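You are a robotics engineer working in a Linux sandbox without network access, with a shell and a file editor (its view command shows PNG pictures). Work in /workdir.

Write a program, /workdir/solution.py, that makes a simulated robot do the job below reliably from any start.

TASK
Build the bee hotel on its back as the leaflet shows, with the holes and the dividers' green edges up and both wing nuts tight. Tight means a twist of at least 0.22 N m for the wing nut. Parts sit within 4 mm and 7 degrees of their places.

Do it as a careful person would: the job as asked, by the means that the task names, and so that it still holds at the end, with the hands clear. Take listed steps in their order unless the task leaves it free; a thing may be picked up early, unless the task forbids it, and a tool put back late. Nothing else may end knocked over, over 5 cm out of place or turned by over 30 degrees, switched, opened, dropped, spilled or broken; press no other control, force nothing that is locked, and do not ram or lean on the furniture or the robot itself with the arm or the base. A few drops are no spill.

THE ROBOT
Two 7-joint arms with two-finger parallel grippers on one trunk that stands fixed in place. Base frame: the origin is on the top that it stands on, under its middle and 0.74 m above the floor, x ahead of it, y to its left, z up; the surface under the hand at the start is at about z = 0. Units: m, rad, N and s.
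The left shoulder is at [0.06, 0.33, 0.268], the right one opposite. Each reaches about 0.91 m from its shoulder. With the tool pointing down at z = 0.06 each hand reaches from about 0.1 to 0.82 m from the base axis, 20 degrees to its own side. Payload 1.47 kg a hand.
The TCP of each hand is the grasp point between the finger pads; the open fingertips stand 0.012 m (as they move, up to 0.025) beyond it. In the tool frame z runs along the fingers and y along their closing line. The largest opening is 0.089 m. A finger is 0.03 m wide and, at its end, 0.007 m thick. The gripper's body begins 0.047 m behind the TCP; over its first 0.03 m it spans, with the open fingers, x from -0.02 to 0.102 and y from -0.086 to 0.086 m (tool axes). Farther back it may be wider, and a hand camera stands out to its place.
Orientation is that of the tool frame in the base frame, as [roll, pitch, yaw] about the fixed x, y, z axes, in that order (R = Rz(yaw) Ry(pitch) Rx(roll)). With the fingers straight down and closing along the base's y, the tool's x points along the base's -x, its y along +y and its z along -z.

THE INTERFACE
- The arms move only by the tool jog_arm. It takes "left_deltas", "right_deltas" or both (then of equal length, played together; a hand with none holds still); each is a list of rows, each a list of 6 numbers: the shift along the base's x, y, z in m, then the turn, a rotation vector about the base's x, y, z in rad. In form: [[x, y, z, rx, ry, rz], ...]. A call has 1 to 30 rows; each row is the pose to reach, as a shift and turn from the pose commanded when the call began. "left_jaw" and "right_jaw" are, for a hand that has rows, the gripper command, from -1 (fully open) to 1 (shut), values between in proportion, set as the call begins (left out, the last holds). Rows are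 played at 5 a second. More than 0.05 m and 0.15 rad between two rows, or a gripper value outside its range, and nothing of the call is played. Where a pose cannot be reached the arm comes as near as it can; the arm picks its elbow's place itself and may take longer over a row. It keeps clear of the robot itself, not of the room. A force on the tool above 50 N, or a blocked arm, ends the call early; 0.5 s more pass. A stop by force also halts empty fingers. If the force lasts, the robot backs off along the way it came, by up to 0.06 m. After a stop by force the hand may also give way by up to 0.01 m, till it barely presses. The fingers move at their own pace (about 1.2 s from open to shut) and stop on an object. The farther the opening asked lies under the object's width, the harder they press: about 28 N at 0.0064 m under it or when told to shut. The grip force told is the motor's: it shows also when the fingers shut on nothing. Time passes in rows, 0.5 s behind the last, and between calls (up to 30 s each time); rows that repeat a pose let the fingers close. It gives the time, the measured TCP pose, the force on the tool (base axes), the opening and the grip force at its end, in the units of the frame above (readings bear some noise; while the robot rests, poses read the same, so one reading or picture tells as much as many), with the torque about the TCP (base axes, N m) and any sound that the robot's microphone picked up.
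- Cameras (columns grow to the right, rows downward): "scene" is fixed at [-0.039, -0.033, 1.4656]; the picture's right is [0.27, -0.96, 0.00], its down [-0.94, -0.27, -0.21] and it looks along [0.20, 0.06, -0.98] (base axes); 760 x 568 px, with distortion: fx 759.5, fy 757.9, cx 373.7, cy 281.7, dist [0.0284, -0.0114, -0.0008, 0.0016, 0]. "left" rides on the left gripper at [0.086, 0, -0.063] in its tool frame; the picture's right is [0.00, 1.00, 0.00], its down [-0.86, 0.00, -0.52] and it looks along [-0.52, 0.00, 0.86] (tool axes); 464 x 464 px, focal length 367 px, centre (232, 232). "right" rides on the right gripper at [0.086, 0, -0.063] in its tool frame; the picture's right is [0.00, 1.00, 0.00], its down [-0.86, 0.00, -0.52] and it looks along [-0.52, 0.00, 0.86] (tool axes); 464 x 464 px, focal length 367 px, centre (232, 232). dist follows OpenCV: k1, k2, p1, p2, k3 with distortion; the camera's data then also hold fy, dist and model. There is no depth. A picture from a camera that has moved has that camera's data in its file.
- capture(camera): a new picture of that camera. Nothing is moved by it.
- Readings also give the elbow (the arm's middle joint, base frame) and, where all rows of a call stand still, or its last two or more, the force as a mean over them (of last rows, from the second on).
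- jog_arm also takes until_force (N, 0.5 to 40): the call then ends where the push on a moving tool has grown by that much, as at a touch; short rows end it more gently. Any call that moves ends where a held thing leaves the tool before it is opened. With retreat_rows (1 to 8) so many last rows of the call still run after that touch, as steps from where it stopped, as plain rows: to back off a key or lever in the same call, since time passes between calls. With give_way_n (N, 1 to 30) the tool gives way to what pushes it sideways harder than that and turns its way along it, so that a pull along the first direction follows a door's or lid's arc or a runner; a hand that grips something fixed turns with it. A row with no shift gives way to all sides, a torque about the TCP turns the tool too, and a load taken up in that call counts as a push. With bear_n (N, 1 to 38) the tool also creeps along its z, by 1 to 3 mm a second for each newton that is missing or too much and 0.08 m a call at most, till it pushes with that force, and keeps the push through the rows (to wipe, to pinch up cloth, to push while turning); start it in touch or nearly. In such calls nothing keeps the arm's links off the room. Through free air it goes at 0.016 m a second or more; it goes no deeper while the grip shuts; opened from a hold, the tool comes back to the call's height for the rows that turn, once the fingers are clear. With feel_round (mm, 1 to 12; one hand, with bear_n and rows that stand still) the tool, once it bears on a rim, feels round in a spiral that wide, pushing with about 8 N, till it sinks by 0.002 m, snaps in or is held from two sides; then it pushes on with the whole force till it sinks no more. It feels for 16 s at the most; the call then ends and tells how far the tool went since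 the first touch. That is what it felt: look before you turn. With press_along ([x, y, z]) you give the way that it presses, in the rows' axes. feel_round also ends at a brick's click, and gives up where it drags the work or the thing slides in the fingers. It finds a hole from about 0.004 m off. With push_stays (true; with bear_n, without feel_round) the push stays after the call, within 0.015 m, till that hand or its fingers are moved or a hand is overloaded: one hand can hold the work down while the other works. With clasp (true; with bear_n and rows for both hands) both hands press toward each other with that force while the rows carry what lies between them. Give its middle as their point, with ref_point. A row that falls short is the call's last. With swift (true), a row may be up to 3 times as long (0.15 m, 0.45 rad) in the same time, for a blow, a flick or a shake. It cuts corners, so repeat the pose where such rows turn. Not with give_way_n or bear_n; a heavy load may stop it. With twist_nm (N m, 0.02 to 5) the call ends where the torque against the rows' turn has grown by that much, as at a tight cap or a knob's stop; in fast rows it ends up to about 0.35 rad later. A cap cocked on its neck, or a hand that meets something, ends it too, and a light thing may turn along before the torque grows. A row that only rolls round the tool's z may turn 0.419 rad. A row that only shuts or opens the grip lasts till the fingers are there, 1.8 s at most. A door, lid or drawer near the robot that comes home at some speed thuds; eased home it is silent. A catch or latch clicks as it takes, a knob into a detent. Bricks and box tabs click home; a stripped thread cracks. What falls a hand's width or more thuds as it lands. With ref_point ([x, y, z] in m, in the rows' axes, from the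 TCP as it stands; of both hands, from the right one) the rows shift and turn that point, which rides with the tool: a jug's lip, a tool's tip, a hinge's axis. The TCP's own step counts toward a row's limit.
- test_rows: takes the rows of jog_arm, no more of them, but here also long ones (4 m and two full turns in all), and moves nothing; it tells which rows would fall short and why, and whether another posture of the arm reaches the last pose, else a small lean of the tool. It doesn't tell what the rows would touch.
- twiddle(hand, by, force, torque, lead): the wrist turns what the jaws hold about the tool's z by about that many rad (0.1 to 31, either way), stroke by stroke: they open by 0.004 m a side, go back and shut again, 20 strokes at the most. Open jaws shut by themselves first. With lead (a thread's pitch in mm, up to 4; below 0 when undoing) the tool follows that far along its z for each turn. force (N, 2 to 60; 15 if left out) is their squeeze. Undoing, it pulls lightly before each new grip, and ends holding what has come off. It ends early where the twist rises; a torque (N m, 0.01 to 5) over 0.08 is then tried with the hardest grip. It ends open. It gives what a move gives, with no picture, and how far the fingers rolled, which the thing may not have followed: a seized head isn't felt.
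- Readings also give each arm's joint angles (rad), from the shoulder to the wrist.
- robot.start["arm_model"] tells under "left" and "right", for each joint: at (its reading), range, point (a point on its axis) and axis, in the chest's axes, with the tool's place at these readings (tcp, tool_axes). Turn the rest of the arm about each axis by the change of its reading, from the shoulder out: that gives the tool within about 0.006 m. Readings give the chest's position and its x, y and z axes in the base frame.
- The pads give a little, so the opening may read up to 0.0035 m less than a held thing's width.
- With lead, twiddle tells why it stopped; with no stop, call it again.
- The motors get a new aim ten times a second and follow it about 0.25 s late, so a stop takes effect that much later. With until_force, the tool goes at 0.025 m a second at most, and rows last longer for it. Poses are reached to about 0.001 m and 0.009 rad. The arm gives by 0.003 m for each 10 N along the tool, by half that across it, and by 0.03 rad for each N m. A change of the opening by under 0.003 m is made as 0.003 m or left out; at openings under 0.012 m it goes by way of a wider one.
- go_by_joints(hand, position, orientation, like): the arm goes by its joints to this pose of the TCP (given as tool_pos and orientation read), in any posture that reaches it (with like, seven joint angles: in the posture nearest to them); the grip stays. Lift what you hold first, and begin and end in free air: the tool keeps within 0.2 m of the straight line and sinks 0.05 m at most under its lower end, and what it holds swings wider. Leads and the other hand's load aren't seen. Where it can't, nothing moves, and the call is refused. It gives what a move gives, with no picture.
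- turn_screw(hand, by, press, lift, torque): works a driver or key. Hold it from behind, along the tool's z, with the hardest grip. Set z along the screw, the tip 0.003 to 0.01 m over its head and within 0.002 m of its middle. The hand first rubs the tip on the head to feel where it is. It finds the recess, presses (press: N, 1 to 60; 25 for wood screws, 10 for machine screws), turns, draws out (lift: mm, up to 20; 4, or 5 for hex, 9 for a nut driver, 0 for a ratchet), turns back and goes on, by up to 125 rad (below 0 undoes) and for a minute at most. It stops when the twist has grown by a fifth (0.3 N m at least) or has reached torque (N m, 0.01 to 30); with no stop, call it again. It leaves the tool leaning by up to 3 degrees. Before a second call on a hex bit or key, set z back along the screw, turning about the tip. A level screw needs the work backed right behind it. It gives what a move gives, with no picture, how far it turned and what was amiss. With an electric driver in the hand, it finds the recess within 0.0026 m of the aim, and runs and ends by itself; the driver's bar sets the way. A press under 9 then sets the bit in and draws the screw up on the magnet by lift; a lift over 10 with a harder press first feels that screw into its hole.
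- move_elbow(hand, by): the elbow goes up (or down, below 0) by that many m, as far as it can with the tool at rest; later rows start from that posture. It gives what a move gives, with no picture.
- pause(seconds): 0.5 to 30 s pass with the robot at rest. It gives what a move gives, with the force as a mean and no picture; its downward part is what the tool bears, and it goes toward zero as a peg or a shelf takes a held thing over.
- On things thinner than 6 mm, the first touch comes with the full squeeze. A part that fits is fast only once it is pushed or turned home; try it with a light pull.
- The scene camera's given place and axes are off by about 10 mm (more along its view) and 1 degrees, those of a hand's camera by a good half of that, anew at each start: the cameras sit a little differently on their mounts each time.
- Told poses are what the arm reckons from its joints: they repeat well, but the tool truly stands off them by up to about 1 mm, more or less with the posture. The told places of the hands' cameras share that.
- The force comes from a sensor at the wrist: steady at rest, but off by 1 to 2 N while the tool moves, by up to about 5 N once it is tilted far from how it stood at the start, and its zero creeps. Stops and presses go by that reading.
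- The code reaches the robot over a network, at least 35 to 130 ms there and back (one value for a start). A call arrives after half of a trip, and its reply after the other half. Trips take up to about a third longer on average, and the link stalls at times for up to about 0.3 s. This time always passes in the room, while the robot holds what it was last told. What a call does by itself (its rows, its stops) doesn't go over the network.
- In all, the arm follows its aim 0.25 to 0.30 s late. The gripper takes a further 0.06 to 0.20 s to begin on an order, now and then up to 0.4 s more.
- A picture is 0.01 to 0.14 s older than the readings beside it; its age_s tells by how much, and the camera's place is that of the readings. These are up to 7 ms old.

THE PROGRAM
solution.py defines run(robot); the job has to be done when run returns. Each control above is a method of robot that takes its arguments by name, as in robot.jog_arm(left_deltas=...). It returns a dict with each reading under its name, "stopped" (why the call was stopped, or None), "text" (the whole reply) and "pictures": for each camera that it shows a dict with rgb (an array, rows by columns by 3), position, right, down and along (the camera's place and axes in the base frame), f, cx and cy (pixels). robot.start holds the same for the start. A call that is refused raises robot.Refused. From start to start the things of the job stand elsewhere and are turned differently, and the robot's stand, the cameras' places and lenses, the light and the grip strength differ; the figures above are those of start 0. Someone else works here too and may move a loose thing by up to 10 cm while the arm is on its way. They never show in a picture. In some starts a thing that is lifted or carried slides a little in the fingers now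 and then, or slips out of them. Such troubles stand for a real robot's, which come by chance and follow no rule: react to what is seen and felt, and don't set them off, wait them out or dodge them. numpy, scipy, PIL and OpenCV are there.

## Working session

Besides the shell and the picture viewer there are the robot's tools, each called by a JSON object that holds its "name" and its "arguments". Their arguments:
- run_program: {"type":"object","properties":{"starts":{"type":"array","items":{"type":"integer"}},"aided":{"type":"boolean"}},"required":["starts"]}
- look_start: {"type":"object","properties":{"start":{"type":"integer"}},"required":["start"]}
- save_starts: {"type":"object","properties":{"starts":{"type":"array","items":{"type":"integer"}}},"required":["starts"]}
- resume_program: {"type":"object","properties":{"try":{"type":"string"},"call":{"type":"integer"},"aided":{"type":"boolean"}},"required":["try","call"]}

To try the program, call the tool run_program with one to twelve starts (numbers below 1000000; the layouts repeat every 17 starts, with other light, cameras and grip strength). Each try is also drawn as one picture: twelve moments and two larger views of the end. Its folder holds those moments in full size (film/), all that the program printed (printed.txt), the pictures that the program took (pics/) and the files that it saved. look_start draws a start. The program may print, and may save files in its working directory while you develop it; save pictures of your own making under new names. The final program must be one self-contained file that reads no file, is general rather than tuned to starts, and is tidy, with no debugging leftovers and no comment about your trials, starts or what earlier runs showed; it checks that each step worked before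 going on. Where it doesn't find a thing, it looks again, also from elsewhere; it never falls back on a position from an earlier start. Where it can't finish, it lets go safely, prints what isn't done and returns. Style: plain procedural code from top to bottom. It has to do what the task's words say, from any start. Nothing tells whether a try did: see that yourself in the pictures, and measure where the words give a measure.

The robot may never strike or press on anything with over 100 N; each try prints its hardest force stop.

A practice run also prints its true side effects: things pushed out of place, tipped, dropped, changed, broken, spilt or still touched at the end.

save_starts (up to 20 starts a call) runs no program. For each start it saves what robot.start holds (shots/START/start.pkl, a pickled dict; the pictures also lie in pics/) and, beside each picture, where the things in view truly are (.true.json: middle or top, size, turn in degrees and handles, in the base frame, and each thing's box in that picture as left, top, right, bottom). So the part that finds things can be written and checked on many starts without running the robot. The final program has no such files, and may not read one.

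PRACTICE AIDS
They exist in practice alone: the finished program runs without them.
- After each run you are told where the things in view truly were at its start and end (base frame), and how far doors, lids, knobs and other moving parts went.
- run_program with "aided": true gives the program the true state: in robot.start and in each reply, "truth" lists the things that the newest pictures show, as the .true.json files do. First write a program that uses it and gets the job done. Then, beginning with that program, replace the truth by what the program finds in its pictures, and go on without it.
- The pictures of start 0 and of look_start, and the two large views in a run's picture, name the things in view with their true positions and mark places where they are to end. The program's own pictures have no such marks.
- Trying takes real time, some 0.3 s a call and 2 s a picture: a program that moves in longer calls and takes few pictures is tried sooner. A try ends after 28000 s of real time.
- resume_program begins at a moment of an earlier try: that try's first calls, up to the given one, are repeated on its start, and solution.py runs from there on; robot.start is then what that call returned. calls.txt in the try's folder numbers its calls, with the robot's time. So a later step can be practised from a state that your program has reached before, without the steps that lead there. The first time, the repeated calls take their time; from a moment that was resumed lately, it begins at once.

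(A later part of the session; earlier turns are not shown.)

```bash
cd /workdir; cat src/20_vision.py src/25_find.py
```

```text
# ---------------------------------------------------------------- pictures

def make_view(picture, hand, tool, width):
    """A hand's picture with the tool's pose; the camera's axes are told more finely than the tool's."""
    left, _, right = np.linalg.svd(np.array([picture['right'], picture['down'], picture['along']]).T)
    tool = rigid(tool[:3, 3])
    tool[:3, :3] = left @ right @ CAMERA[:3, :3].T
    image = cv2.GaussianBlur(picture['rgb'].astype(np.float32), (0, 0), 0.6)
    return {'image': image, 'hand': hand, 'tool': tool, 'width': width,
            'focal': picture['f'], 'centre': np.array([picture['cx'], picture['cy']]) - 0.5}


def camera_of(view):
    return view['tool'] @ state['mount'][view['hand']]


def project(view, points, camera=None):
    seen = apply(inverse(camera_of(view) if camera is None else camera), points)
    return view['centre'] + view['focal'] * seen[..., :2] / np.maximum(seen[..., 2:], 0.005)


def pixel_rays(view, pixels):
    camera = camera_of(view)
    pixels = (np.asarray(pixels, float) - view['centre']) / view['focal']
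    return camera[:3, 3], np.concatenate([pixels, np.ones_like(pixels[..., :1])], -1) @ camera[:3, :3].T


def on_level(view, pixels, z):
    origin, rays = pixel_rays(view, pixels)
    return origin + rays * (z - origin[2]) / np.minimum(rays[..., 2:], -0.02)


def sample(image, pixels):
    pixels = np.asarray(pixels, np.float32)
    return cv2.remap(image, pixels[..., 0], pixels[..., 1], cv2.INTER_LINEAR, borderMode=cv2.BORDER_REPLICATE)


def hidden(origin, points, solids):
    """Which points lie behind one of the solids, as seen from the origin."""
    result = np.zeros(len(points), bool)
    for planes in solids:
        height = planes[:, :3] @ origin + planes[:, 3] + 0.2 * MM
        slope = (points - origin) @ planes[:, :3].T
        share = -height / np.where(np.abs(slope) < 1e-12, 1e-12, slope)
        enter = np.max(np.where(slope <= -1e-12, share, 0), 1)
        leave = np.min(np.where(slope > -1e-12, share, 1), 1)
        result |= enter < leave
    return result


def in_sight(view, points, solids=(), border=3):
    pixels = project(view, points)
    size = np.array(view['image'].shape[1::-1])
    fingers = placed(finger_solids(view['width']), view['tool']) if view['width'] is not None else []
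    inside = np.all((pixels > border) & (pixels < size - 1 - border), 1)
    return inside & ~hidden(camera_of(view)[:3, 3], points, fingers + list(solids))


# ---------------------------------------------------------------- fitting shapes to edges

def edge_profiles(view, shape, pose, span, blockers):
    """Edge strength across each visible edge of the shape, in half pixels up to span to both sides."""
    points = apply(pose, shape['points'])
    keep = in_sight(view, points, placed(shape['solids'], pose) + list(blockers))
    pixels = project(view, points)
    along = project(view, apply(pose, shape['points'] + shape['tangents'] * MM)) - pixels
    length = np.linalg.norm(along, axis=1)
    keep &= length > 0.3 * np.median(length)
    if keep.sum() < 4:
        return None
    pixels, along = pixels[keep], along[keep] / length[keep, None]
    across = along[:, ::-1] * [1, -1]
    offsets = np.arange(-2 * span - 2, 2 * span + 3) / 2
    grid = pixels[:, None] + across[:, None] * offsets[None, :, None]
    colours = sum(sample(view['image'], grid + along[:, None] * s) for s in (-1, 0, 1)) / 3
    strength = np.linalg.norm(colours[:, 2:] - colours[:, :-2], axis=2)
    return {'view': view, 'index': np.flatnonzero(keep), 'points': shape['points'][keep], 'pixels': pixels,
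            'across': across, 'offsets': offsets[1:-1], 'strength': strength}


def pick_edges(profile, span):
    """Take the strong edge nearest to where each point is expected."""
    strength, offsets = profile['strength'], profile['offsets'][1:-1]
    before, here, after = strength[:, :-2], strength[:, 1:-1], strength[:, 2:]
    merit = np.where((here >= before) & (here > after), here, 0) * np.exp(-(offsets / span) ** 2)
    rows, best = np.arange(len(here)), merit.argmax(1)
    before, here, after = before[rows, best], here[rows, best], after[rows, best]
    profile['miss'] = offsets[best] + 0.25 * (after - before) / np.maximum(2 * here - before - after, 1e-6)
    profile['weight'] = np.clip((here - 3) / 15, 0, 1) * (merit[rows, best] > 0)
    profile['target'] = np.sum(profile['pixels'] * profile['across'], 1) + profile['miss']
    return profile


def edge_misses(profile, pose, camera=None):
    pixels = project(profile['view'], apply(pose, profile['points']), camera)
    return np.sum(pixels * profile['across'], 1) - profile['target']


def robust_step(misses, weights, scales, softness):
    """One robust least-squares solution; scales hold each unknown near zero."""
    count = len(scales)
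    start = misses(np.zeros(count))
    slopes = np.stack([(misses(step * 1e-5) - start) / 1e-5 for step in np.eye(count)], 1)
    change = np.zeros(count)
    for _ in range(8):
        weight = weights / (1 + ((start + slopes @ change) / softness) ** 2) ** 2
        normal = slopes.T @ (slopes * weight[:, None]) + np.diag(1 / np.asarray(scales) ** 2)
        change = -np.linalg.solve(normal, slopes.T @ (weight * start))
    return change


def nudged(pose, axes, amounts):
    """The pose shifted along (0 to 2) and turned about (3 to 5) its own axes."""
    change = np.zeros(6)
    change[list(axes)] = amounts
    return pose @ rigid(change[:3], change[3:])


def search_pose(view, shape, pose, ranges, blockers=()):
    """Try a grid of small changes, given as {axis: (reach, step)}, and keep the one whose edges match best."""
    outline = edge_profiles(view, shape, pose, 0, blockers)
    if outline is None:
        return pose
    steps = [np.arange(-round(reach / step), round(reach / step) + 1) * step for reach, step in ranges.values()]
    grid = np.zeros((np.prod([len(step) for step in steps]), 6))
    grid[:, list(ranges)] = np.stack(np.meshgrid(*steps), -1).reshape(-1, len(ranges))
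    dx, dy = (cv2.Sobel(view['image'], cv2.CV_32F, *order) / 8 for order in ((1, 0), (0, 1)))
    power = np.sum(dx * dx + dy * dy, 2) + 1e-6
    weight = np.tanh(np.maximum(np.sqrt(power) - 3, 0) / 20) / power
    directions = np.dstack([np.sum(dx * dx - dy * dy, 2) * weight, np.sum(2 * dx * dy, 2) * weight])
    step_in_pixels = ranges[0][1] * view['focal'] / norm(apply(pose, outline['points'].mean(0)) - camera_of(view)[:3, 3])
    directions = cv2.GaussianBlur(directions.astype(np.float32), (0, 0), max(0.8, 0.5 * step_in_pixels))
    x, y = outline['across'].T
    wanted, scores = np.c_[x * x - y * y, 2 * x * y], []
    for part in np.array_split(grid, len(grid) // 500 + 1):
        points = outline['points'] @ Rotation.from_rotvec(part[:, 3:]).as_matrix().transpose(0, 2, 1) + part[:, None, :3]
        scores.append(np.sum(sample(directions, project(view, apply(pose, points))) * wanted, (1, 2)))
    offset = np.sum((grid[:, list(ranges)] / [reach for reach, _ in ranges.values()]) ** 2, 1)
    return nudged(pose, range(6), grid[np.argmax(np.concatenate(scores) - 0.01 * offset)])


def fit_pose(view, shape, pose, axes, blockers=(), spans=(3, 2, 2), firm=()):
    """Refine the pose along the given axes, and a little along the firm ones. Also returns the share of points
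    that lie on an edge."""
    scales = [0.004 if a < 3 else 0.08 for a in axes] + [0.0001 if a < 3 else 0.001 for a in firm]
    axes, share = list(axes) + list(firm), 0.0
    for span in spans:
        profile = edge_profiles(view, shape, pose, span, blockers)
        if profile is None:
            return pose, 0.0
        weights = pick_edges(profile, span)['weight']
        change = robust_step(lambda change: edge_misses(profile, nudged(pose, axes, change)), weights, scales, span * 0.7)
        pose = nudged(pose, axes, change)
        share = float(np.sum(weights * (np.abs(edge_misses(profile, pose)) < 1.0)) / max(len(weights), 20))
    return pose, share


def calibrate_camera(views, case):
    """Find where the camera truly sits on its hand, from views of the case and of the open fingers."""
    if len(views) < 3:
        raise Trouble('the case cannot be seen from enough sides')
    hand = views[0]['hand']
    state['mount'][hand] = CAMERA
    fingers = fingers_shape(views[0]['width'])
    bare = [dict(view, tool=np.eye(4), width=None) for view in views]
    first = []
    for view in views:
        pose = search_pose(view, EMPTY_CASE, case, {0: (0.022, 0.002), 1: (0.022, 0.002), 2: (0.012, 0.004), 5: (0.06, 0.02)})
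        pose, share = fit_pose(view, EMPTY_CASE, pose, range(6), spans=(4, 3, 2))
        if share > 0.55:
            first.append(pick_edges(edge_profiles(view, EMPTY_CASE, pose, 2, ()), 2))
    if len(first) < 3:
        raise Trouble('the case is not seen well enough to check the %s camera' % hand)
    for softness, finger_span in ((20, 0), (6, 0), (2, 0), (2, 6), (2, 3), (1.5, 2)):
        on_case = first if softness > 2 else [pick_edges(edge_profiles(p['view'], EMPTY_CASE, case, 2, ()), 2) for p in first]
        on_fingers = [edge_profiles(view, fingers, np.eye(4), finger_span, ()) for view in bare if finger_span]
        on_fingers = [pick_edges(p, finger_span) for p in on_fingers if p is not None]
        slack = softness / max(finger_span, softness)

        def misses(change):
            mount = nudged(state['mount'][hand], range(6), change[:6])
            pose = nudged(case, (0, 1, 5), change[6:])
            return np.concatenate([edge_misses(p, pose, p['view']['tool'] @ mount) for p in on_case]
                                  + [edge_misses(p, np.eye(4), mount) * slack for p in on_fingers])

        weights = np.concatenate([p['weight'] for p in on_case] + [4 * p['weight'] for p in on_fingers])
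        change = robust_step(misses, weights, [0.01] * 3 + [0.02] * 3 + [0.02, 0.02, 0.1], softness)
        state['mount'][hand] = nudged(state['mount'][hand], range(6), change[:6])
        case = nudged(case, (0, 1, 5), change[6:])
    return case


# ---------------------------------------------------------------- finding things

def table_colour(view):
    """The colour of the bare table, which is darker than all that stands on it."""
    grid = np.stack(np.meshgrid(np.arange(0.05, 0.7, 0.008), np.arange(-0.58, 0.58, 0.008), [0.0]), -1).reshape(-1, 3)
    grid = grid[in_sight(view, grid)]
    if len(grid) < 50:
        return np.median(view['image'], (0, 1)) + 1
    colours = sample(view['image'], project(view, grid)[None])[0]
    order = np.argsort(colours.sum(1))
    return np.median(colours[order[len(order) // 10:len(order) * 4 // 10]], 0) + 1


def channel(view, name):
    """A picture of how red, green, light, papery or metallic each pixel is."""
    if 'balanced' not in view:
        table = table_colour(view)
        cast = state['cast'].get(view['hand'], table / table.mean())
        view['balanced'] = (view['image'] / cast / table.mean()).astype(np.float32)
    red, green, blue = cv2.split(view['balanced'])
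    light = (red + green + blue) / 3
    redness, yellowness = (red - green) / (red + green + 0.3), (green - blue) / (green + blue + 0.3)
    colourless = np.clip((0.16 - np.hypot(redness, yellowness)) / 0.07, 0, 1)
    if name == 'red':
        return np.clip((redness - 0.5 * yellowness - 0.07) / 0.08, 0, 1)
    if name == 'green':
        return np.clip((-redness - 0.03) / 0.06, 0, 1)
    if name == 'paper':
        return np.clip((light - 1.7) / 0.4, 0, 1) * colourless
    if name == 'metal':
        return np.clip((light - 1.25) / 0.6, 0, 1) * colourless
    return light / 2


def edge_view(view, name):
    """The picture in which this kind's edges show best: for dividers, green against all else."""
    if name not in DIVIDERS:
        return view
    balanced = view['image'] / state['cast'][view['hand']]
    return dict(view, image=np.repeat(balanced[..., 1:2] - balanced[..., :1], 3, 2).astype(np.float32))


def templates(kind):
    """The kind's pattern at each turn: (yaw, mask, values with a mean of zero and a length of one)."""
    if 'templates' not in kind:
        kind['templates'] = []
        half = int(max(norm(p) for p in kind['pattern'][0][0]) / kind['pixel']) + 1
        size = 2 * half + 1
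        for yaw in np.arange(kind['turns']) * kind['period'] / kind['turns']:
            fine = np.zeros((4 * size, 4 * size, 2), np.float32)
            for outline, value in kind['pattern']:
                corners = np.array(outline) @ flat(0, 0, yaw)[:2, :2].T / kind['pixel']
                cv2.fillPoly(fine, [np.rint(((corners + half) * 4 + 1.5) * 16).astype(np.int32)], (1, value), shift=4)
            cover, values = cv2.split(cv2.resize(fine, (size, size), interpolation=cv2.INTER_AREA))
            mask = (cover > 0.9).astype(np.float32)
            values = cv2.GaussianBlur(values, (0, 0), 0.7) / (cv2.GaussianBlur(cover, (0, 0), 0.7) + 1e-6)
            values = (values - np.average(values, weights=mask)) * mask
            kind['templates'].append((yaw, mask, values / np.linalg.norm(values)))
    return kind['templates']


def matches(view, name, near, reach, foot):
    """Poses at which the picture looks like this kind of thing from above, as (score, pose), the best first."""
    kind = KINDS[name]
    level, pixel = foot + kind['level'], kind['pixel'] * MM
    blur = max(0.3, 0.4 * pixel * view['focal'] / (camera_of(view)[2, 3] - level))
    picture = cv2.GaussianBlur(channel(view, kind['channel']), (0, 0), blur)
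    margin = len(templates(kind)[0][1]) * pixel / 2
    centre, extent = ((0.38, 0), (0.42, 0.68)) if near is None else (near[:2], reach + margin)
    spots = on_level(view, np.argwhere(picture[::2, ::2] > 0.7)[:, ::-1] * 2, level)[:, :2]
    spots = spots[np.all(np.abs(spots - centre) < extent, 1)]
    if len(spots) < 6:
        return []
    xs, ys = (np.arange(low - margin, high + margin, pixel) for low, high in zip(spots.min(0), spots.max(0)))
    grid = np.stack(np.meshgrid(xs, ys, [level]), -1)[:, :, 0]
    coarse = grid[::4, ::4]
    seen = in_sight(view, coarse.reshape(-1, 3)).reshape(coarse.shape[:2]).astype(np.float32)
    plan = (sample(picture, project(view, grid)) * cv2.resize(seen, grid.shape[1::-1])).astype(np.float32)

    def correlate(a, b):
        return cv2.filter2D(a, -1, b, borderType=cv2.BORDER_CONSTANT)

    best, yaws = np.full(plan.shape, -1.0), np.zeros(plan.shape)
    for yaw, mask, values in templates(kind):
        if yaw == 0 or len(kind['pattern'][0][0]) == 4:
            spread = correlate(plan * plan, mask) - correlate(plan, mask) ** 2 / mask.sum()
            spread = np.sqrt(np.maximum(spread, 0) + mask.sum() * 0.07 ** 2)
        score = correlate(plan, values) / spread
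        yaws[score > best] = yaw
        best = np.maximum(best, score)
    if near is not None:
        best[np.linalg.norm(grid[..., :2] - centre, axis=2) > reach] = -1
    found = []
    while best.max() > kind['least'][0] and len(found) < 6:
        at = np.unravel_index(best.argmax(), best.shape)
        found.append((float(best[at]), flat(*grid[at][:2], yaws[at], foot)))
        best[np.linalg.norm(grid - grid[at], axis=2) < 0.028] = -1
    return found


def things(*names):
    return [thing for thing in state['things'] if thing['kind'] in names]


def bulk_of(some):
    return [solid for thing in some for solid in placed(KINDS[thing['kind']]['bulk'], thing['pose'])]


def forget(thing):
    state['things'] = [other for other in state['things'] if other is not thing]


def locate(view, name, pose, reach, step, blockers=()):
    """The upright pose near this one that fits the picture best, and the share of edges that fit."""
    view, shape = edge_view(view, name), KINDS[name]['shape']
    pose = search_pose(view, shape, pose, {0: (reach, step), 1: (reach, step), 5: (0.075, 0.015)}, blockers)
    return fit_pose(view, shape, pose, (0, 1, 5), blockers)


def recognise(view, name, near=None, reach=0.13, foot=None):
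    """Where things of this kind stand in the picture, by their pattern and then by their edges."""
    kind, found = KINDS[name], []
    larger = {'case', 'leaflet', 'guard', 'long divider'} - {name} if foot is None and name != 'case' else ()
    screens = bulk_of(things(*larger))
    for score, pose in matches(view, name, near, reach, kind['foot'] if foot is None else foot):
        if hidden(camera_of(view)[:3, 3], apply(pose, [(0, 0, kind['level'] - 3 * MM)]), screens)[0]:
            continue
        step, count = kind['pixel'] * MM / 2, int(kind['period'] / kind['turns'] / 0.3)
        pose, share = max((locate(view, name, pose @ flat(0, 0, 0.15 * i), 6 * step, step, screens)
                           for i in range(-count, count + 1)), key=lambda result: result[1])
        log('     seen', name, score, share, pose[:2, 3], yaw_of(pose))  #DEV
        if share > kind['least'][1] and all(norm((pose - other)[:2, 3]) > 0.02 for other in found):
            found.append(pose)
    return found


def nearest_turn(pose, like, period):
    """The same place, turned by whole periods to be nearest to a known pose."""
    turn = yaw_of(inverse(pose) @ like)
    return pose @ flat(0, 0, turn - wrap(turn, period))


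def note(view, names, near=None, reach=0.13):
    """Enter what the picture shows in the list of loose things. Returns the things that were seen."""
    seen = []
    for name in names:
        for pose in recognise(view, name, near, reach):
            same = [thing for thing in things(*(NUTS if name in NUTS else [name]))
                    if name in ('case', 'guard', 'long divider') or norm((thing['pose'] - pose)[:2, 3]) < 0.025]
            if not same:
                same = [{'kind': name, 'pose': pose}]
                state['things'] += same
            if not any(thing is same[0] for thing in seen):
                same[0].update(kind=name, pose=nearest_turn(pose, same[0]['pose'], KINDS[name]['period']))
                seen.append(same[0])
    return seen


def note_leaflet(views):
    """The leaflet leans away from the robot; take the lower edge above which most paper is seen."""
    sheet = np.array([(x, 0.587 * s, 0.81 * s) for x in np.linspace(-0.2, 0.2, 21) for s in np.linspace(0.02, 0.3, 10)])
    beside = np.array([(x, 0.587 * s, 0.81 * s) for x in (-0.24, -0.23, 0.23, 0.24) for s in np.linspace(0.02, 0.3, 20)])
    papers = [channel(view, 'paper') for view in views]

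    def paper_at(points):
        values = [sample(paper, project(view, points)[None])[0][in_sight(view, points)] for view, paper in zip(views, papers)]
        return np.concatenate(values + [[0]]).mean()

    poses = [pose for view in views for _, pose in matches(view, 'leaflet', np.array([0.55, 0]), 0.35, 0)
             if abs(wrap(yaw_of(pose) + PI / 2)) < 0.6]
    scores = [paper_at(apply(pose, sheet)) - paper_at(apply(pose, beside)) for pose in poses]
    log('   leaflet', max(scores + [0]))  #DEV
    if poses and max(scores) > 0.2:
        state['things'] = [thing for thing in state['things'] if thing['kind'] != 'leaflet']
        state['things'].append({'kind': 'leaflet', 'pose': poses[int(np.argmax(scores))]})
```

```bash
cd /workdir; cat src/30_motion.py src/40_plan.py
```

```text
# ---------------------------------------------------------------- moving

def call(name, **arguments):
    reply = getattr(state['robot'], name)(**arguments)
    state['calls'] = state.get('calls', 0) + 1  #DEV
    if 'left_tool_pos' in reply:
        state['reading'] = reply
    if reply.get('truth'):  #DEV
        state['truth'] = reply['truth']  #DEV
    if reply.get('stopped'):  #DEV
        log('   stop:', reply['stopped'][:110])  #DEV
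    return reply


def measured(hand):
    pose = rigid(state['reading'][hand + '_tool_pos'])
    pose[:3, :3] = Rotation.from_euler('xyz', state['reading'][hand + '_orientation']).as_matrix()
    return pose


def opening(hand):
    return state['reading'][hand + '_width']


def force(hand):
    return np.array(state['reading'][hand + '_contact_force'])


def jaw_for(width):
    return float(np.clip(1 - 2 * width / FULL_OPENING, -1, 1))


def rows_for(hand, poses):
    """Absolute poses as rows: shifts and turns from the commanded pose."""
    start = state['aim'][hand]
    rows, before = [], np.zeros(3)
    for pose in poses:
        turn = turn_of(pose @ inverse(start))
        if norm(turn) > 1e-6:
            other = turn * (1 - 2 * PI / norm(turn))
            turn = min((turn, other), key=lambda t: norm(t - before))
        before = turn
        rows.append([float(v) for v in np.r_[pose[:3, 3] - start[:3, 3], turn]])
    return rows


def play(hand, poses, width=None, **options):
    """Run through the poses. Returns why the arm stopped, or None where it got to the end."""
    while poses:
        turns = np.cumsum([norm(turn_of(b @ inverse(a)))
                           for a, b in zip([state['aim'][hand]] + poses[:29], poses[:30])])
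        count = max(1, int(np.sum(turns < 3.2)))
        part, poses = poses[:count], poses[count:]
        arguments = dict(options, **{hand + '_deltas': rows_for(hand, part)})
        if width is not None:
            arguments[hand + '_jaw'] = jaw_for(width)
        stopped = call('jog_arm', **arguments)['stopped']
        miss = inverse(part[-1]) @ measured(hand)
        if not stopped and (norm(miss[:3, 3]) > 0.012 or norm(turn_of(miss)) > 0.06):
            stopped = 'fell short'
            log('   fell short', miss[:3, 3], turn_of(miss), state['reading'][hand + '_joint angles'])  #DEV
        if stopped or 'bear_n' in options or 'give_way_n' in options:
            state['aim'][hand] = measured(hand)
        else:
            state['aim'][hand] = part[-1]
        if stopped:
            return stopped
    return None


def line(start, end, step=0.04, turn_step=0.13):
    shift, turn = end[:3, 3] - start[:3, 3], turn_of(end @ inverse(start))
    count = int(max(1, np.ceil(norm(shift) / step), np.ceil(norm(turn) / turn_step)))
    poses = []
    for share in np.arange(1, count + 1) / count:
        pose = rigid(turn=turn * share) @ start
        pose[:3, 3] = start[:3, 3] + shift * share
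        poses.append(pose)
    return poses


def move(hand, end, step=0.03, rest=1, **options):
    return play(hand, line(state['aim'][hand], end, step) + [end] * rest, **options)


def set_opening(hand, width):
    """Open or shut the fingers where they are, and wait till they have stopped."""
    for _ in range(3):
        before = opening(hand)
        play(hand, [state['aim'][hand]], width=width)
        if abs(opening(hand) - before) < 0.5 * MM or abs(opening(hand) - width) < 1 * MM:
            break
    return opening(hand)


def wrist_roll(hand, pose):
    """How far the last joint stands from its middle at this pose, roughly."""
    lean, heading = lean_and_heading(pose)
    return wrap(heading - azimuth(hand, apply(pose, (0, 0, -0.247))))


def swing(hand, start, end, roll):
    """Poses from start to end that pass outside the arm's column and don't wind the wrist up."""
    (lean0, heading0), (lean1, heading1) = lean_and_heading(start), lean_and_heading(end)
    wrists = [apply(pose, (0, 0, -0.247)) for pose in (start, end)]
    wanted = wrist_roll(hand, end) - roll + azimuth(hand, wrists[1]) - azimuth(hand, wrists[0])
    turn = wanted + wrap(heading1 - heading0 - wanted)
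    nearest = min(0.3, radius(hand, start[:3, 3]), radius(hand, end[:3, 3]))
    count = int(max(1, np.ceil(norm(end[:3, 3] - start[:3, 3]) / 0.04),
                    np.ceil(np.hypot(turn, norm(lean1 - lean0)) / 0.13)))
    poses = [start]
    for share in np.arange(1, count + 1) / count:
        position = start[:3, 3] * (1 - share) + end[:3, 3] * share
        centre = SHOULDER[hand][:2]
        position[:2] = centre + (position[:2] - centre) * max(1, nearest / radius(hand, position))
        pose = rigid(position, lean0 * (1 - share) + lean1 * share) @ tool_pose((0, 0, 0), heading0 + turn * share)
        poses += line(poses[-1], pose, 0.048, 0.145)
    return poses[1:]


def present_roll(hand):
    joint = SIDE[hand] * state['reading'][hand + '_joint angles'][6]
    return joint + wrap(wrist_roll(hand, state['aim'][hand]) - joint)


def in_reach(hand, poses):
    """Ask the robot whether the arm can follow these poses from where it stands."""
    picked = sorted(set(np.linspace(0, len(poses) - 1, min(len(poses), 28)).round().astype(int)))
    rows = rows_for(hand, poses)
    try:
        reply = call('test_rows', **{hand + '_deltas': [rows[i] for i in picked]})
    except state['robot'].Refused as e:
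        log('   test refused', str(e)[:150])  #DEV
        return False
    if 'fall short' in reply['text']:  #DEV
        log('   test:', poses[-1][:3, 3], reply['text'][reply['text'].find('('):][:130])  #DEV
    return 'fall short' not in reply['text']


def by_joints(hand, pose):
    """Go to a pose high in free air, in an easy posture."""
    like = [-SIDE[hand] * azimuth(hand, pose[:3, 3]), -0.2, 0, 1.9, 0, 1.4, SIDE[hand] * wrist_roll(hand, pose)]
    angles = Rotation.from_matrix(pose[:3, :3]).as_euler('xyz')
    try:
        stopped = call('go_by_joints', hand=hand, position=[float(v) for v in pose[:3, 3]],
                       orientation=[float(v) for v in angles], like=[float(v) for v in like])['stopped']
    except state['robot'].Refused as e:
        log('   by_joints refused', str(e)[:150])  #DEV
        return False
    state['aim'][hand] = measured(hand) if stopped else pose
    return not stopped


# ---------------------------------------------------------------- keeping clear

def lattice(xs, ys, zs):
    return np.stack(np.meshgrid(xs, ys, zs), -1).reshape(-1, 3) * MM


def hand_points(width):
    """Points on the outside of the hand, in the tool's frame."""
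    half, tip = width / 2 / MM, fingertip(width) / MM
    parts = [lattice(np.linspace(20, 102, 8), np.linspace(-28, 28, 5), [-47]), lattice([102], [-28, 0, 28], [-65, -85, -105]),
             lattice([-20, 20], np.linspace(-50, 50, 7), [-47]), lattice([-40, 40], [-55, 0, 55], [-77, -110, -150])]
    for s in (1, -1):
        parts += [lattice(np.linspace(-15.5, 15.5, 4), [s * half, s * (half + 8)], [tip, tip - 11]),
                  lattice(np.linspace(-17.5, 17.5, 4), s * (half + np.array([10, 20])), [tip - 22]),
                  lattice(np.linspace(-17.5, 17.5, 4), [s * (half + 36)], np.linspace(tip - 34, -75, 5))]
    parts += [np.array([(x, y, z) for x, y in ring(r, 10)]) * MM for r, z in ((48, -190), (70, -240), (70, -290))]
    return np.vstack(parts)


def held_points():
    held = state['held']
    return apply(held['grip'], KINDS[held['kind']]['hull']) if held else np.zeros((0, 3))


def obstacles(*left_out):
    posts = [prism(circle(0, 0, 62, 12), 0, 90), prism(circle(0, 0, 35, 8), 0, 900)]
    posts += [prism(circle(60, y, r, 12), 0, z) for y in (330, -330) for r, z in ((64, 15), (50, 300))]
    return posts + state['rack'] + bulk_of([t for t in state['things'] if not any(t is other for other in left_out)])


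def clearance(poses, points, solids):
    """The least room between the solids and points that ride through these poses."""
    cloud = np.vstack([apply(pose, points) for pose in poses])
    return min(float((cloud @ planes[:, :3].T + planes[:, 3]).max(1).min()) for planes in solids)


def backed_off(pose, distance):
    """Back along the fingers, or straight up where the hand lies nearly level."""
    return shifted(pose, -pose[:3, 2] * distance if pose[2, 2] < -0.8 else (0, 0, distance))


def within_reach(hand, pose):
    """The pose, moved clear of both arms' shoulders and near enough to keep the elbow bent."""
    for side in (OTHER[hand], hand):
        wrist = apply(pose, (0, 0, -0.247)) - SHOULDER[side]
        most = 0.065 + np.sqrt(0.63 ** 2 - wrist[2] ** 2) if side == hand else np.inf
        pose = shifted(pose, np.r_[wrist[:2], 0] * (np.clip(norm(wrist[:2]), 0.27, most) / norm(wrist[:2]) - 1))
    return pose


def route(hand, goal):
    """A way to the goal on which the hand and its load touch nothing, or None."""
    start, solids = state['aim'][hand], obstacles()
    points = np.vstack([hand_points(opening(hand)), held_points()])
    room = min(0.03, clearance([start], points, solids), clearance([goal], points, solids)) - 2 * MM
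    for height, inward in ((0, 0), (0.2, 0), (0.27, 0), (0.33, 0), (0.3, 0.15)):
        ends = [within_reach(hand, backed_off(pose, height - pose[2, 3])) if pose[2, 3] < height else pose
                for pose in (start, goal)]
        middle = swing(hand, *ends, present_roll(hand))
        bows = np.sin(np.linspace(0, PI, len(middle) + 1)[1:]) * inward
        middle = [shifted(pose, (-min(bow, max(0, pose[0, 3] - 0.36)), 0, 0)) for pose, bow in zip(middle, bows)]
        poses = [start]
        for pose in [ends[0]] + middle + [goal]:
            if not np.allclose(pose, poses[-1], atol=1e-6):
                poses += line(poses[-1], pose, 0.049, 0.148)
        finely = [pose for a, b in zip(poses, poses[1:]) for pose in line(a, b, 0.02)]
        if clearance([start] + finely, points, solids) >= room:
            return poses[1:] + [goal]
    return None


def awkwardness(hand, pose):
    """A rough measure of how hard this pose is for the arm."""
    wrist, roll = apply(pose, (0, 0, -0.247)), abs(wrist_roll(hand, pose))
    own, other = radius(hand, wrist), radius(OTHER[hand], wrist)
    return (25 * max(0, 0.235 - own) + 50 * max(0, 0.19 - min(own, other)) + 12 * max(0, own - 0.6)
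            + 30 * max(0, own - 0.66) + 0.1 * roll ** 2 + 2 * max(0, roll - 2.3))


def parking(hand):
    return tool_pose((0.25, 0.70 * SIDE[hand], 0.33), 1.1 * SIDE[hand])


def park(hand):
    """Take the arm out of the other's way, beside the table."""
    spot = parking(hand)
    if norm((state['aim'][hand] - spot)[:3, 3]) > 0.03:
        rise(hand)
        poses = route(hand, spot)
        if not (poses and in_reach(hand, poses) and not play(hand, poses)) and not by_joints(hand, spot):
            raise Trouble('the %s arm cannot get out of the way' % hand)


def rise(hand):
    if state['aim'][hand][2, 3] < 0.25:
        move(hand, within_reach(hand, backed_off(state['aim'][hand], 0.27 - state['aim'][hand][2, 3])), rest=0)


def straighten(hand):
    """Bring the arm into an easy posture high over its own side of the table."""
    ready = tool_pose((0.34, 0.25 * SIDE[hand], 0.36), 0)
    if norm((state['aim'][hand] - ready)[:3, 3]) > 0.01:
        rise(hand)
        if state['aim'][hand][0, 3] > 0.38 and radius(hand, state['aim'][hand][:3, 3]) > 0.38:
            move(hand, shifted(state['aim'][hand], (0.36 - state['aim'][hand][0, 3], 0, 0.04)), rest=0)
        by_joints(hand, ready)


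def twisted(hand):
    joints = state['reading'][hand + '_joint angles']
    return max(abs(joints[0]), abs(joints[2]), abs(joints[4])) > 2.2


def go_to_best(options):
    """Options are (cost, hand, poses, anything). Goes to the first pose of the cheapest one whose poses can all be
    reached, and returns that option; None where there is none."""
    options = sorted(options, key=lambda option: option[0])[:14]
    for second_round in (False, True):
        for option in options:
            _, hand, stations, _ = option
            park(OTHER[hand])
            if second_round or twisted(hand):
                log('   NOTE straighten', hand, second_round, state['reading'][hand + '_joint angles'])  #DEV
                straighten(hand)
            poses = route(hand, stations[0])
            onward = [pose for a, b in zip(stations, stations[1:]) for pose in line(a, b)]
            if poses is None:  #DEV
                log('   no route', hand, stations[0][:3, 3])  #DEV
            if poses and in_reach(hand, poses + onward):
                stopped = play(hand, poses)
                if not stopped:
                    return option
                if state['held']:
                    check_hold(hand)
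    return None


def check_hold(hand):
    if opening(hand) < state['held']['width'] - 4 * MM:
        raise Trouble('the %s has slipped out of the fingers' % state['held']['kind'])


# ---------------------------------------------------------------- looking

def look(hand):
    reply = call('capture', camera=hand)
    view = make_view(reply['pictures'][hand], hand, measured(hand), opening(hand))
    pickle.dump(dict(P=reply['pictures'][hand], truth=reply.get('truth'), tool=measured(hand), width=opening(hand), hand=hand, mount=state['mount'], cast=state['cast'], things=state['things'], held=state['held'], done=state['done']), open('v%03d_%s.pkl' % (state['calls'], hand), 'wb'))  #DEV
    return view


def facing(point, distance, heading, tilt):
    """The tool pose from which the camera looks at a point."""
    pose = tool_pose((0, 0, 0), heading, tilt)
    return shifted(pose, np.asarray(point) - apply(pose @ CAMERA, (0, 0, distance)))


def views_from(hand, poses):
    """Pictures from those of the poses that can be reached."""
    park(OTHER[hand])
    for pose in poses:
        way = route(hand, pose)
        if way and in_reach(hand, way) and not play(hand, way, width=FULL_OPENING):
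            yield look(hand)


def survey_poses(hand, places):
    return [tool_pose((x, y * SIDE[hand], z), heading * SIDE[hand], tilt) for x, y, z, heading, tilt in places]


FIRST_LOOKS = [(0.36, 0.42, 0.38, 0.2, 0.15), (0.46, 0.36, 0.38, 0, 0.45), (0.45, 0.08, 0.38, -0.2, 0.45),
               (0.34, 0.12, 0.38, -0.3, 0.1)]
MORE_LOOKS = [(0.2, 0.02, 0.33, -1.4, 0.35), (0.3, 0.2, 0.3, -0.9, 0.2), (0.26, 0.5, 0.33, 0.9, 0.2),
              (0.45, 0.5, 0.35, 1.2, 0.4), (0.55, 0.36, 0.38, 0, 0.6), (0.42, 0.2, 0.35, 1.3, 0.3),
              (0.36, -0.05, 0.36, -2.2, 0.3)]


def note_all(views, names):
    for group in (('case', 'guard', 'long divider'), ('short divider',) + INSERTS + NUTS):
        for view in views:
            note(view, [name for name in group if name in names])


def check_camera(hand, guess):
    """Look at the case from all sides to find the camera's true place. Returns the case's pose."""
    middle = apply(guess, (0, 0.016, 0.073))
    poses = [facing(middle, distance, azimuth(hand, middle) + turn, tilt) for distance, turn, tilt in
             ((0.27, -2, 0), (0.26, -0.7, 0.5), (0.27, 0, 0), (0.38, 0.7, 0.1), (0.27, 2, 0))]
    return calibrate_camera(list(views_from(hand, poses[::-SIDE[hand]])), guess)


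def take_stock():
    """Look over the table with both hands, check each camera on the case, and list what is there."""
    for hand in sorted(HANDS, key=lambda hand: -abs(measured(hand)[1, 3])):
        if not by_joints(hand, parking(hand)):
            park(hand)
    unchecked = list(HANDS)
    for places in (FIRST_LOOKS, MORE_LOOKS, FIRST_LOOKS + MORE_LOOKS):
        views = []
        for hand in ('right', 'left'):
            own = list(views_from(hand, survey_poses(hand, places)))
            if hand not in state['cast']:
                state['cast'][hand] = np.median([colour / colour.mean() for colour in map(table_colour, own)], 0)
            views += own
        note_leaflet(views)
        found = [match for view in views for match in matches(view, 'case', None, 0, 0)]
        try:
            if not found:
                raise Trouble('the case is nowhere to be seen')
            state['things'] = things('leaflet') + [{'kind': 'case', 'pose': max(found, key=lambda match: match[0])[1]}]
            while unchecked:
                things('case')[0]['pose'] = check_camera(unchecked[0], things('case')[0]['pose'])
                unchecked.pop(0)
            break
        except Trouble as trouble:
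            log('   trouble', trouble)  #DEV
            reason = trouble
    else:
        raise reason
    note_leaflet(views)
    note_all(views, ('guard', 'lying nut') + DIVIDERS + INSERTS)
    state['rack'] = [placed([box(-48, 48, -20, 20, -6, 18)], thing['pose'])[0] for thing in things(*DIVIDERS)]
    log('stock', [(t['kind'], np.round(t['pose'][:2, 3], 3).tolist()) for t in state['things']])  #DEV


def search_for(names, near=None):
    """Look around, first where it was last, till a thing of one of these kinds is known."""
    first = min(HANDS, key=lambda hand: abs(state['aim'][hand][1, 3] if near is None else near[1] - SHOULDER[hand][1]))
    if near is not None:
        spot = (near[0], near[1], 0.04)
        rounds = [(first, [facing(spot, 0.36, azimuth(first, spot) + turn, tilt) for turn, tilt in ((0, 0.3), (1.5, 0.1), (-1.5, 0.1))])]
    else:
        rounds = []
    rounds += [(hand, survey_poses(hand, places)) for places in (FIRST_LOOKS, MORE_LOOKS) for hand in (first, OTHER[first])]
    for hand, poses in rounds:
        for view in views_from(hand, poses):
            note_all([view], names)
            if things(*names):
                return
    raise Lost('no %s is to be seen' % names[0])
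```

```bash
cd /workdir; cat src/50_parts.py
```

```text
# ---------------------------------------------------------------- picking up

def grip_at(point, heading, tilt, width):
    """The tool pose that has the middle of the fingertips at this point once they are shut to this width."""
    return tool_pose(np.array(point) * MM, heading, tilt) @ rigid((0, 0, -fingertip(width)))


def grips_for(name):
    """The width of the part between the fingers, the opening to come with, and (cost, tool pose in its frame)."""
    tilts = (0, -0.2, -0.35, -0.5, 0.2, 0.35)
    if name in DIVIDERS:
        ways = ((0, 0.55, 22, 52), (0.5, 0.7, 19, 53), (1.5, 0, 28, 47), (2.5, -0.3, 28, 47))
        return 6 * MM, 20 * MM, [
            (cost, grip_at(((-offset if name == 'short divider' else 8) * np.cos(heading), 0, z), heading, tilt, 6 * MM))
            for heading in (0, PI) for cost, tilt, offset, z in ways]
    if name == 'guard':
        return 20 * MM, 38 * MM, [(0, grip_at((25 * np.cos(heading), 0, 7.5), heading, 0, 20 * MM)) for heading in (0, PI)]
    if name in INSERTS:
        headings = np.arange(0, 2 * PI - 0.01, PI / 2 if name == 'block' else PI / 6)
        return 47 * MM, 62 * MM, [(2 * abs(tilt), grip_at((0, 0, 52), heading, tilt, 47 * MM))
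                                  for heading in headings for tilt in tilts]
    if name == 'standing nut':
        return 38 * MM, 52 * MM, [(0, grip_at((0, 0, 7), heading, 0, 38 * MM)) for heading in (PI / 2, -PI / 2)]
    return 38 * MM, 52 * MM, [(6 * abs(tilt) + 4 * abs(skew), grip_at((0, -10, 0.8 + 15 * abs(tilt)), skew - PI / 2, tilt, 38 * MM))
                              for skew in (0, 0.17, -0.17) for tilt in (0, -0.15, 0.15)]


def crowding(room):
    return 0.15 * max(0, 12 * MM - room) / MM


def grasp_options(thing, place):
    """Each free grip for each hand, with a cost that also looks ahead to the thing's place in the case."""
    _, gap, grips = grips_for(thing['kind'])
    options, solids, points = [], obstacles(thing), hand_points(gap)
    goal = (case_pose() @ place)[:3, 3]
    ahead = {hand: 0.4 * (abs(state['aim'][hand][1, 3]) > 0.65) + 10 * max(0, 0.28 - radius(hand, goal))
             + awkwardness(hand, tool_pose(goal, azimuth(hand, goal))) for hand in HANDS}
    for cost, grip in grips:
        pose = thing['pose'] @ grip
        hover = backed_off(pose, 0.085)
        room = clearance(line(hover, pose, 0.012), points, solids)
        if thing['kind'] in DIVIDERS or room > 1 * MM:
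            for hand in HANDS:
                failures = sum(hand == other and norm((tried - pose)[:3]) < 0.3 for other, tried in state['tried'])
                total = cost + crowding(room) + awkwardness(hand, pose) + ahead[hand] + 0.5 * failures
                options.append((total, hand, [hover, pose], grip))
    return options


def case_pose():
    return things('case')[0]['pose']


def descend(hand, end, steps, limit):
    """Go straight to the end pose till something is touched. steps: (till this far from the end, row length)."""
    start, poses = state['aim'][hand], []
    total = norm((end - start)[:3, 3])
    for left, step in steps:
        if left < total:
            stop = shifted(end, (start - end)[:3, 3] * left / total)
            poses += line(poses[-1] if poses else start, stop, step)
    return play(hand, poses + [end], until_force=limit)


def look_for(thing, view):
    """Follow a thing in a new picture. Returns how it has moved; where it isn't seen, it is struck off the list."""
    name, before = thing['kind'], thing['pose']
    names = INSERTS if name in INSERTS else NUTS if name in NUTS else [name]
    if not any(thing is seen for seen in note(view, names, before[:3, 3])):
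        thing['pose'], share = locate(view, name, before, 5 * MM, MM)
        log('   NOTE not recognised, share there', share)  #DEV
        if share < max(0.5, KINDS[name]['least'][1] - 0.2):
            forget(thing)
            raise Trouble('the %s is not where it was' % name)
    if thing['kind'] != name:
        raise Trouble('the %s does not stand as it did' % name)
    return inverse(before) @ thing['pose']


def pick_up(thing, place):
    """Grip the thing and lift it a little. Returns the hand that holds it."""
    name = thing['kind']
    width, gap, _ = grips_for(name)
    for _ in range(3):
        option = go_to_best(grasp_options(thing, place))
        if option is None:
            raise Trouble('the %s cannot be reached' % name)
        _, hand, _, grip = option
        log('pick', name, hand, 'cost', option[0], 'at', thing['pose'][:2, 3], 'lean', norm(lean_and_heading(grip)[0]))  #DEV
        if opening(hand) < gap:
            set_opening(hand, FULL_OPENING)
        change = look_for(thing, look(hand))
        if norm(change[:3, 3]) < 0.012 and abs(yaw_of(change)) < 0.15:
            break
    state['tried'].append((hand, thing['pose'] @ grip))
    for distance in (0.032, 0):
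        pose = backed_off(thing['pose'] @ grip, distance)
        if distance:
            move(hand, pose, step=0.015, width=gap, rest=2)
            set_opening(hand, gap)
        elif descend(hand, pose, [(0, 0.003)], 5):
            raise Trouble('the fingers met something on their way to the %s' % name)
        now, share = locate(look(hand), name, thing['pose'], 3 * MM, 0.6 * MM)
        log('   near', distance, share, (inverse(thing['pose']) @ now)[:2, 3] / MM, yaw_of(inverse(thing['pose']) @ now), true_miss(name, now))  #DEV
        if share < 0.35:
            raise Trouble('the %s is not between the fingers' % name)
        if distance:
            thing['pose'] = now
    held_width = set_opening(hand, 0)
    log('   width', held_width, 'force', force(hand))  #DEV
    if not -4.5 * MM < held_width - width < 2.5 * MM:
        raise Trouble('the grip on the %s is not as it should be' % name)
    forget(thing)
    state['held'] = {'kind': name, 'grip': inverse(grip), 'width': held_width, 'hand': hand, 'home': thing['pose']}
    lifted = shifted(state['aim'][hand], (0, 0, 0.03))
    play(hand, line(state['aim'][hand], lifted, 0.008) + line(lifted, backed_off(lifted, 0.05), 0.02))
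    check_hold(hand)
    return hand


def measure_grip(view):
    """Find how the held part now sits in the fingers: it can slide along the pads and pivot between them.
    The camera hardly sees a divider pivot or a nut's depth, so these are left as they were."""
    held = state['held']
    name, pads = held['kind'], rigid((0, 0, fingertip(held['width']) - 7 * MM))
    view, start = edge_view(view, name), view['tool'] @ pads
    shape = moved_shape(KINDS[name]['shape'], inverse(pads) @ held['grip'])
    slides = (0, 1, 5) if name == 'standing nut' else (0, 1, 2, 5)
    pose, share = start, 0
    for axes, reach, margin in ((slides, 0, 0), (slides, 14, 0.03), (slides + (4,), 0, 0.07), (slides + (4,), 12, 0.12)):
        if share + margin < 1 and not (4 in axes and name in DIVIDERS):
            ranges = {axis: (reach * MM, MM) if axis < 3 else (0.4, 0.02) for axis in (0, 2, 4) if axis in axes}
            guess = search_pose(view, shape, start, ranges) if reach else start
            other, other_share = fit_pose(view, shape, guess, axes, spans=(6, 4, 3, 2, 2))
            if other_share > share + margin:
                pose, share = other, other_share
    change = inverse(start) @ pose
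    pose = pose @ inverse(pads) @ held['grip']
    log('   in hand', share, np.round(change[:3, 3] / MM, 1), np.degrees(turn_of(change)).round(1), 'width', view['width'], true_miss(name, pose))  #DEV
    if share < 0.45:
        raise Trouble('the %s does not sit in the fingers as it should' % name)
    held['grip'] = inverse(view['tool']) @ pose
    return pose


def true_miss(name, pose):  #DEV
    key = {'lying nut': 'wing nut', 'standing nut': 'wing nut', 'case': 'hotel case'}.get(name, name)  #DEV
    mid = apply(pose, {'case': (0, 0.031, 0.0525)}.get(name, (0, 0, KINDS[name]['height'] / 2)))  #DEV
    ts = [t for t in state.get('truth') or [] if key in t['name']]  #DEV
    if not ts: return ''  #DEV
    t = min(ts, key=lambda t: norm(t['centre'] - mid))  #DEV
    return 'TRUE %s yaw %.1f tilt %s' % (np.round((t['centre'] - mid) / MM, 1), np.degrees(wrap(np.radians(t['yaw']) - yaw_of(pose), KINDS[name]['period'])), t['tilt'])  #DEV


# ---------------------------------------------------------------- putting into the case

TRIES = [(0, 0), (0, 0), (1.3, 0), (-1.3, 0), (0, 0), (0, 1), (0, -1), (2.6, 0), (-2.6, 0)]


def measure_case(view, blockers=(), reach=0.004):
    """Follow the case in a close view. Returns whether it was seen there."""
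    shape = FILLED_CASE if state['done'] else EMPTY_CASE
    case = things('case')[0]
    blockers = list(blockers) + [solid for name, place in state['done']
                                 for solid in placed(KINDS[name]['bulk'], case['pose'] @ place)]
    pose = search_pose(view, shape, case['pose'], {0: (reach, MM), 1: (reach, MM), 5: (5 * reach, 0.01)}, blockers)
    pose, share = fit_pose(view, shape, pose, (0, 1, 5), blockers)
    change = inverse(case['pose']) @ pose
    log('   case', share, change[:2, 3] / MM, np.degrees(yaw_of(change)), true_miss('case', pose))  #DEV
    if share > 0.5:
        case['pose'] = pose
    return share > 0.5


def find_case_again(hand):
    """Step back with whatever is in the hand and look for the case as a whole."""
    middle = apply(case_pose(), (0, 0.016, 0.073))
    for turn in (0, 1.2, -1.2):
        if go_to_best([(0, hand, [facing(middle, 0.4, azimuth(hand, middle) + turn, 0.15)], None)]):
            if note(look(hand), ['case']):
                return
    raise Trouble('the case is not where it was')


def aim_at(hand, place, height):
    """Bring the held part this high above its place in the case, going by a new picture of both."""
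    for _ in range(3):
        view = look(hand)
        part = measure_grip(view)
        if not measure_case(view, placed(KINDS[state['held']['kind']]['bulk'], part), 0.008):
            return False
        goal = shifted(case_pose() @ place, (0, 0, height)) @ inverse(state['held']['grip'])
        goal = goal @ inverse(view['tool']) @ state['aim'][hand]
        change = inverse(state['aim'][hand]) @ goal
        move(hand, goal, step=0.012, rest=1)
        if norm(change[:3, 3]) < 0.012 and norm(turn_of(change)) < 0.03:
            return True
    return True


def place_options(hand, places, entry):
    """Each way round of each place, with the cost of the hand's pose there."""
    held, options = state['held'], []
    period = KINDS[held['kind']]['period']
    tall = [solid for solid in FILLED_CASE['solids'] if solid[-2, 3] < -0.076]
    solids = obstacles(things('case')[0]) + placed(tall, case_pose())
    points = hand_points(held['width'] + 0.012)
    for place in places:
        for turn in np.arange(0, 2 * PI - 0.01, period):
            turned = place @ flat(0, 0, turn)
            pose = case_pose() @ turned @ inverse(held['grip'])
            if held['kind'] in INSERTS:
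                pose = shifted(pose, (0, 0, RIM + 1.5 * MM - apply(pose, hand_points(held['width']))[:, 2].min()))
            hover = shifted(case_pose() @ turned, (0, 0, entry + 0.04)) @ inverse(held['grip'])
            room = clearance(line(hover, pose, 0.012), points, solids)
            if room > 1 * MM:
                options.append((crowding(room) + awkwardness(hand, pose), hand, [hover, pose], (place, turned)))
    return options


def put_in(hand, places):
    """Lower the held part into one of these places and let go. Returns the place."""
    name = state['held']['kind']
    for _ in range(3):
        entry = (STUD_TOP - 6 * MM if name == 'guard' else RIM) - places[0][2, 3]
        option = go_to_best(place_options(hand, places, entry))
        if option is None:
            raise Trouble('the place of the %s cannot be reached' % name)
        place, turned = option[3]
        x, y = TRIES[state['misses'] % len(TRIES)]
        log('put', name, 'cost', option[0], place[:2, 3], x, y)  #DEV
        if not aim_at(hand, turned @ flat(x * MM, y * MM, 0), entry + 5 * MM):
            find_case_again(hand)
            continue
        start = state['aim'][hand]
        depth = entry + 5 * MM
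        if name in INSERTS:
            depth = apply(start, hand_points(opening(hand)))[:, 2].min() - RIM - 1.5 * MM
        end = shifted(start, (0, 0, -depth - (0 if name in INSERTS else 1.5 * MM)))
        descend(hand, end, [(depth - 12 * MM, 1.5 * MM), (6 * MM, 4 * MM), (0, 1.5 * MM)], 5)
        short = measured(hand)[2, 3] - (start[2, 3] - depth)
        log('   down: short by', short / MM, 'force', force(hand))  #DEV
        check_hold(hand)
        if short < 3.5 * MM:
            let_go(hand)
            return place
        state['misses'] += 1
        move(hand, shifted(start, (0, 0, 0.01)), step=0.012)
    raise Trouble('the %s does not go into its place' % name)


def let_go(hand):
    set_opening(hand, state['held']['width'] + 0.014)
    state['held'] = None
    start = state['aim'][hand]
    clear = backed_off(start, 0.03)
    play(hand, line(start, clear, 0.012))
    move(hand, backed_off(clear, 0.055), width=FULL_OPENING, rest=3)


def sits_in_place(view, name, place):
    pose, share = locate(view, name, case_pose() @ place, 4 * MM, 0.8 * MM)
    change = inverse(case_pose() @ place) @ pose
    log('   sits', name, share, change[:2, 3] / MM, np.degrees(yaw_of(change)), true_miss(name, pose))  #DEV
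    return share > 0.5 and norm(change[:3, 3]) < 3.5 * MM


def put_back(hand):
    """Set the held part down where it was taken from."""
    held = state['held']
    pose = held['home'] @ inverse(held['grip'])
    if not go_to_best([(0, hand, [shifted(pose, (0, 0, 0.035)), pose], None)]):
        pose = at_height(state['aim'][hand], pose[2, 3])
    for side in (0, 1.5, -1.5, 3, -3):
        end = shifted(pose @ rigid((0, side * MM, 0)), (0, 0, -8 * MM))
        play(hand, line(state['aim'][hand], at_height(end, max(state['aim'][hand][2, 3], pose[2, 3] + 0.03))))
        descend(hand, end, [(0.035, 0.005), (0, 0.002)], 4)
        log('   NOTE put back', (measured(hand) - pose)[:3, 3] / MM)  #DEV
        if held['kind'] not in DIVIDERS or measured(hand)[2, 3] - pose[2, 3] < 7 * MM:
            break
    let_go(hand)
    state['things'].append({'kind': held['kind'], 'pose': held['home']})


def free_hands():
    """After a mishap: set down what is still held, and take the hands up and away."""
    try:
        if state['held']:
            check_hold(state['held']['hand'])
            put_back(state['held']['hand'])
    except Trouble as trouble:
        log('TROUBLE', trouble)  #DEV
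    state['held'] = None
    for hand in HANDS:
        if state['aim'][hand][2, 3] < 0.2:
            set_opening(hand, max(opening(hand), 0.006) + 0.014)
            move(hand, backed_off(state['aim'][hand], 0.05), step=0.015)
            rise(hand)


def nearest(names, place):
    """The loose thing of these kinds that is easiest to take; it is searched for where none is known."""
    if not things(*names):
        search_for(names, state['last seen'])
    thing = min(things(*names), key=lambda t: min([option[0] for option in grasp_options(t, place)] + [99]))
    state['last seen'] = thing['pose'][:3, 3]
    return thing


def fit_part(name, places):
    """Fetch a part of this kind, put it in one of the places and see that it sits there."""
    hand = pick_up(nearest([name], places[0]), places[0])
    place = put_in(hand, places)
    view = look(hand)
    measure_case(view, placed(KINDS[name]['bulk'], case_pose() @ place))
    if not sits_in_place(view, name, place):
        log('NOTE does not sit')  #DEV
    return place
```

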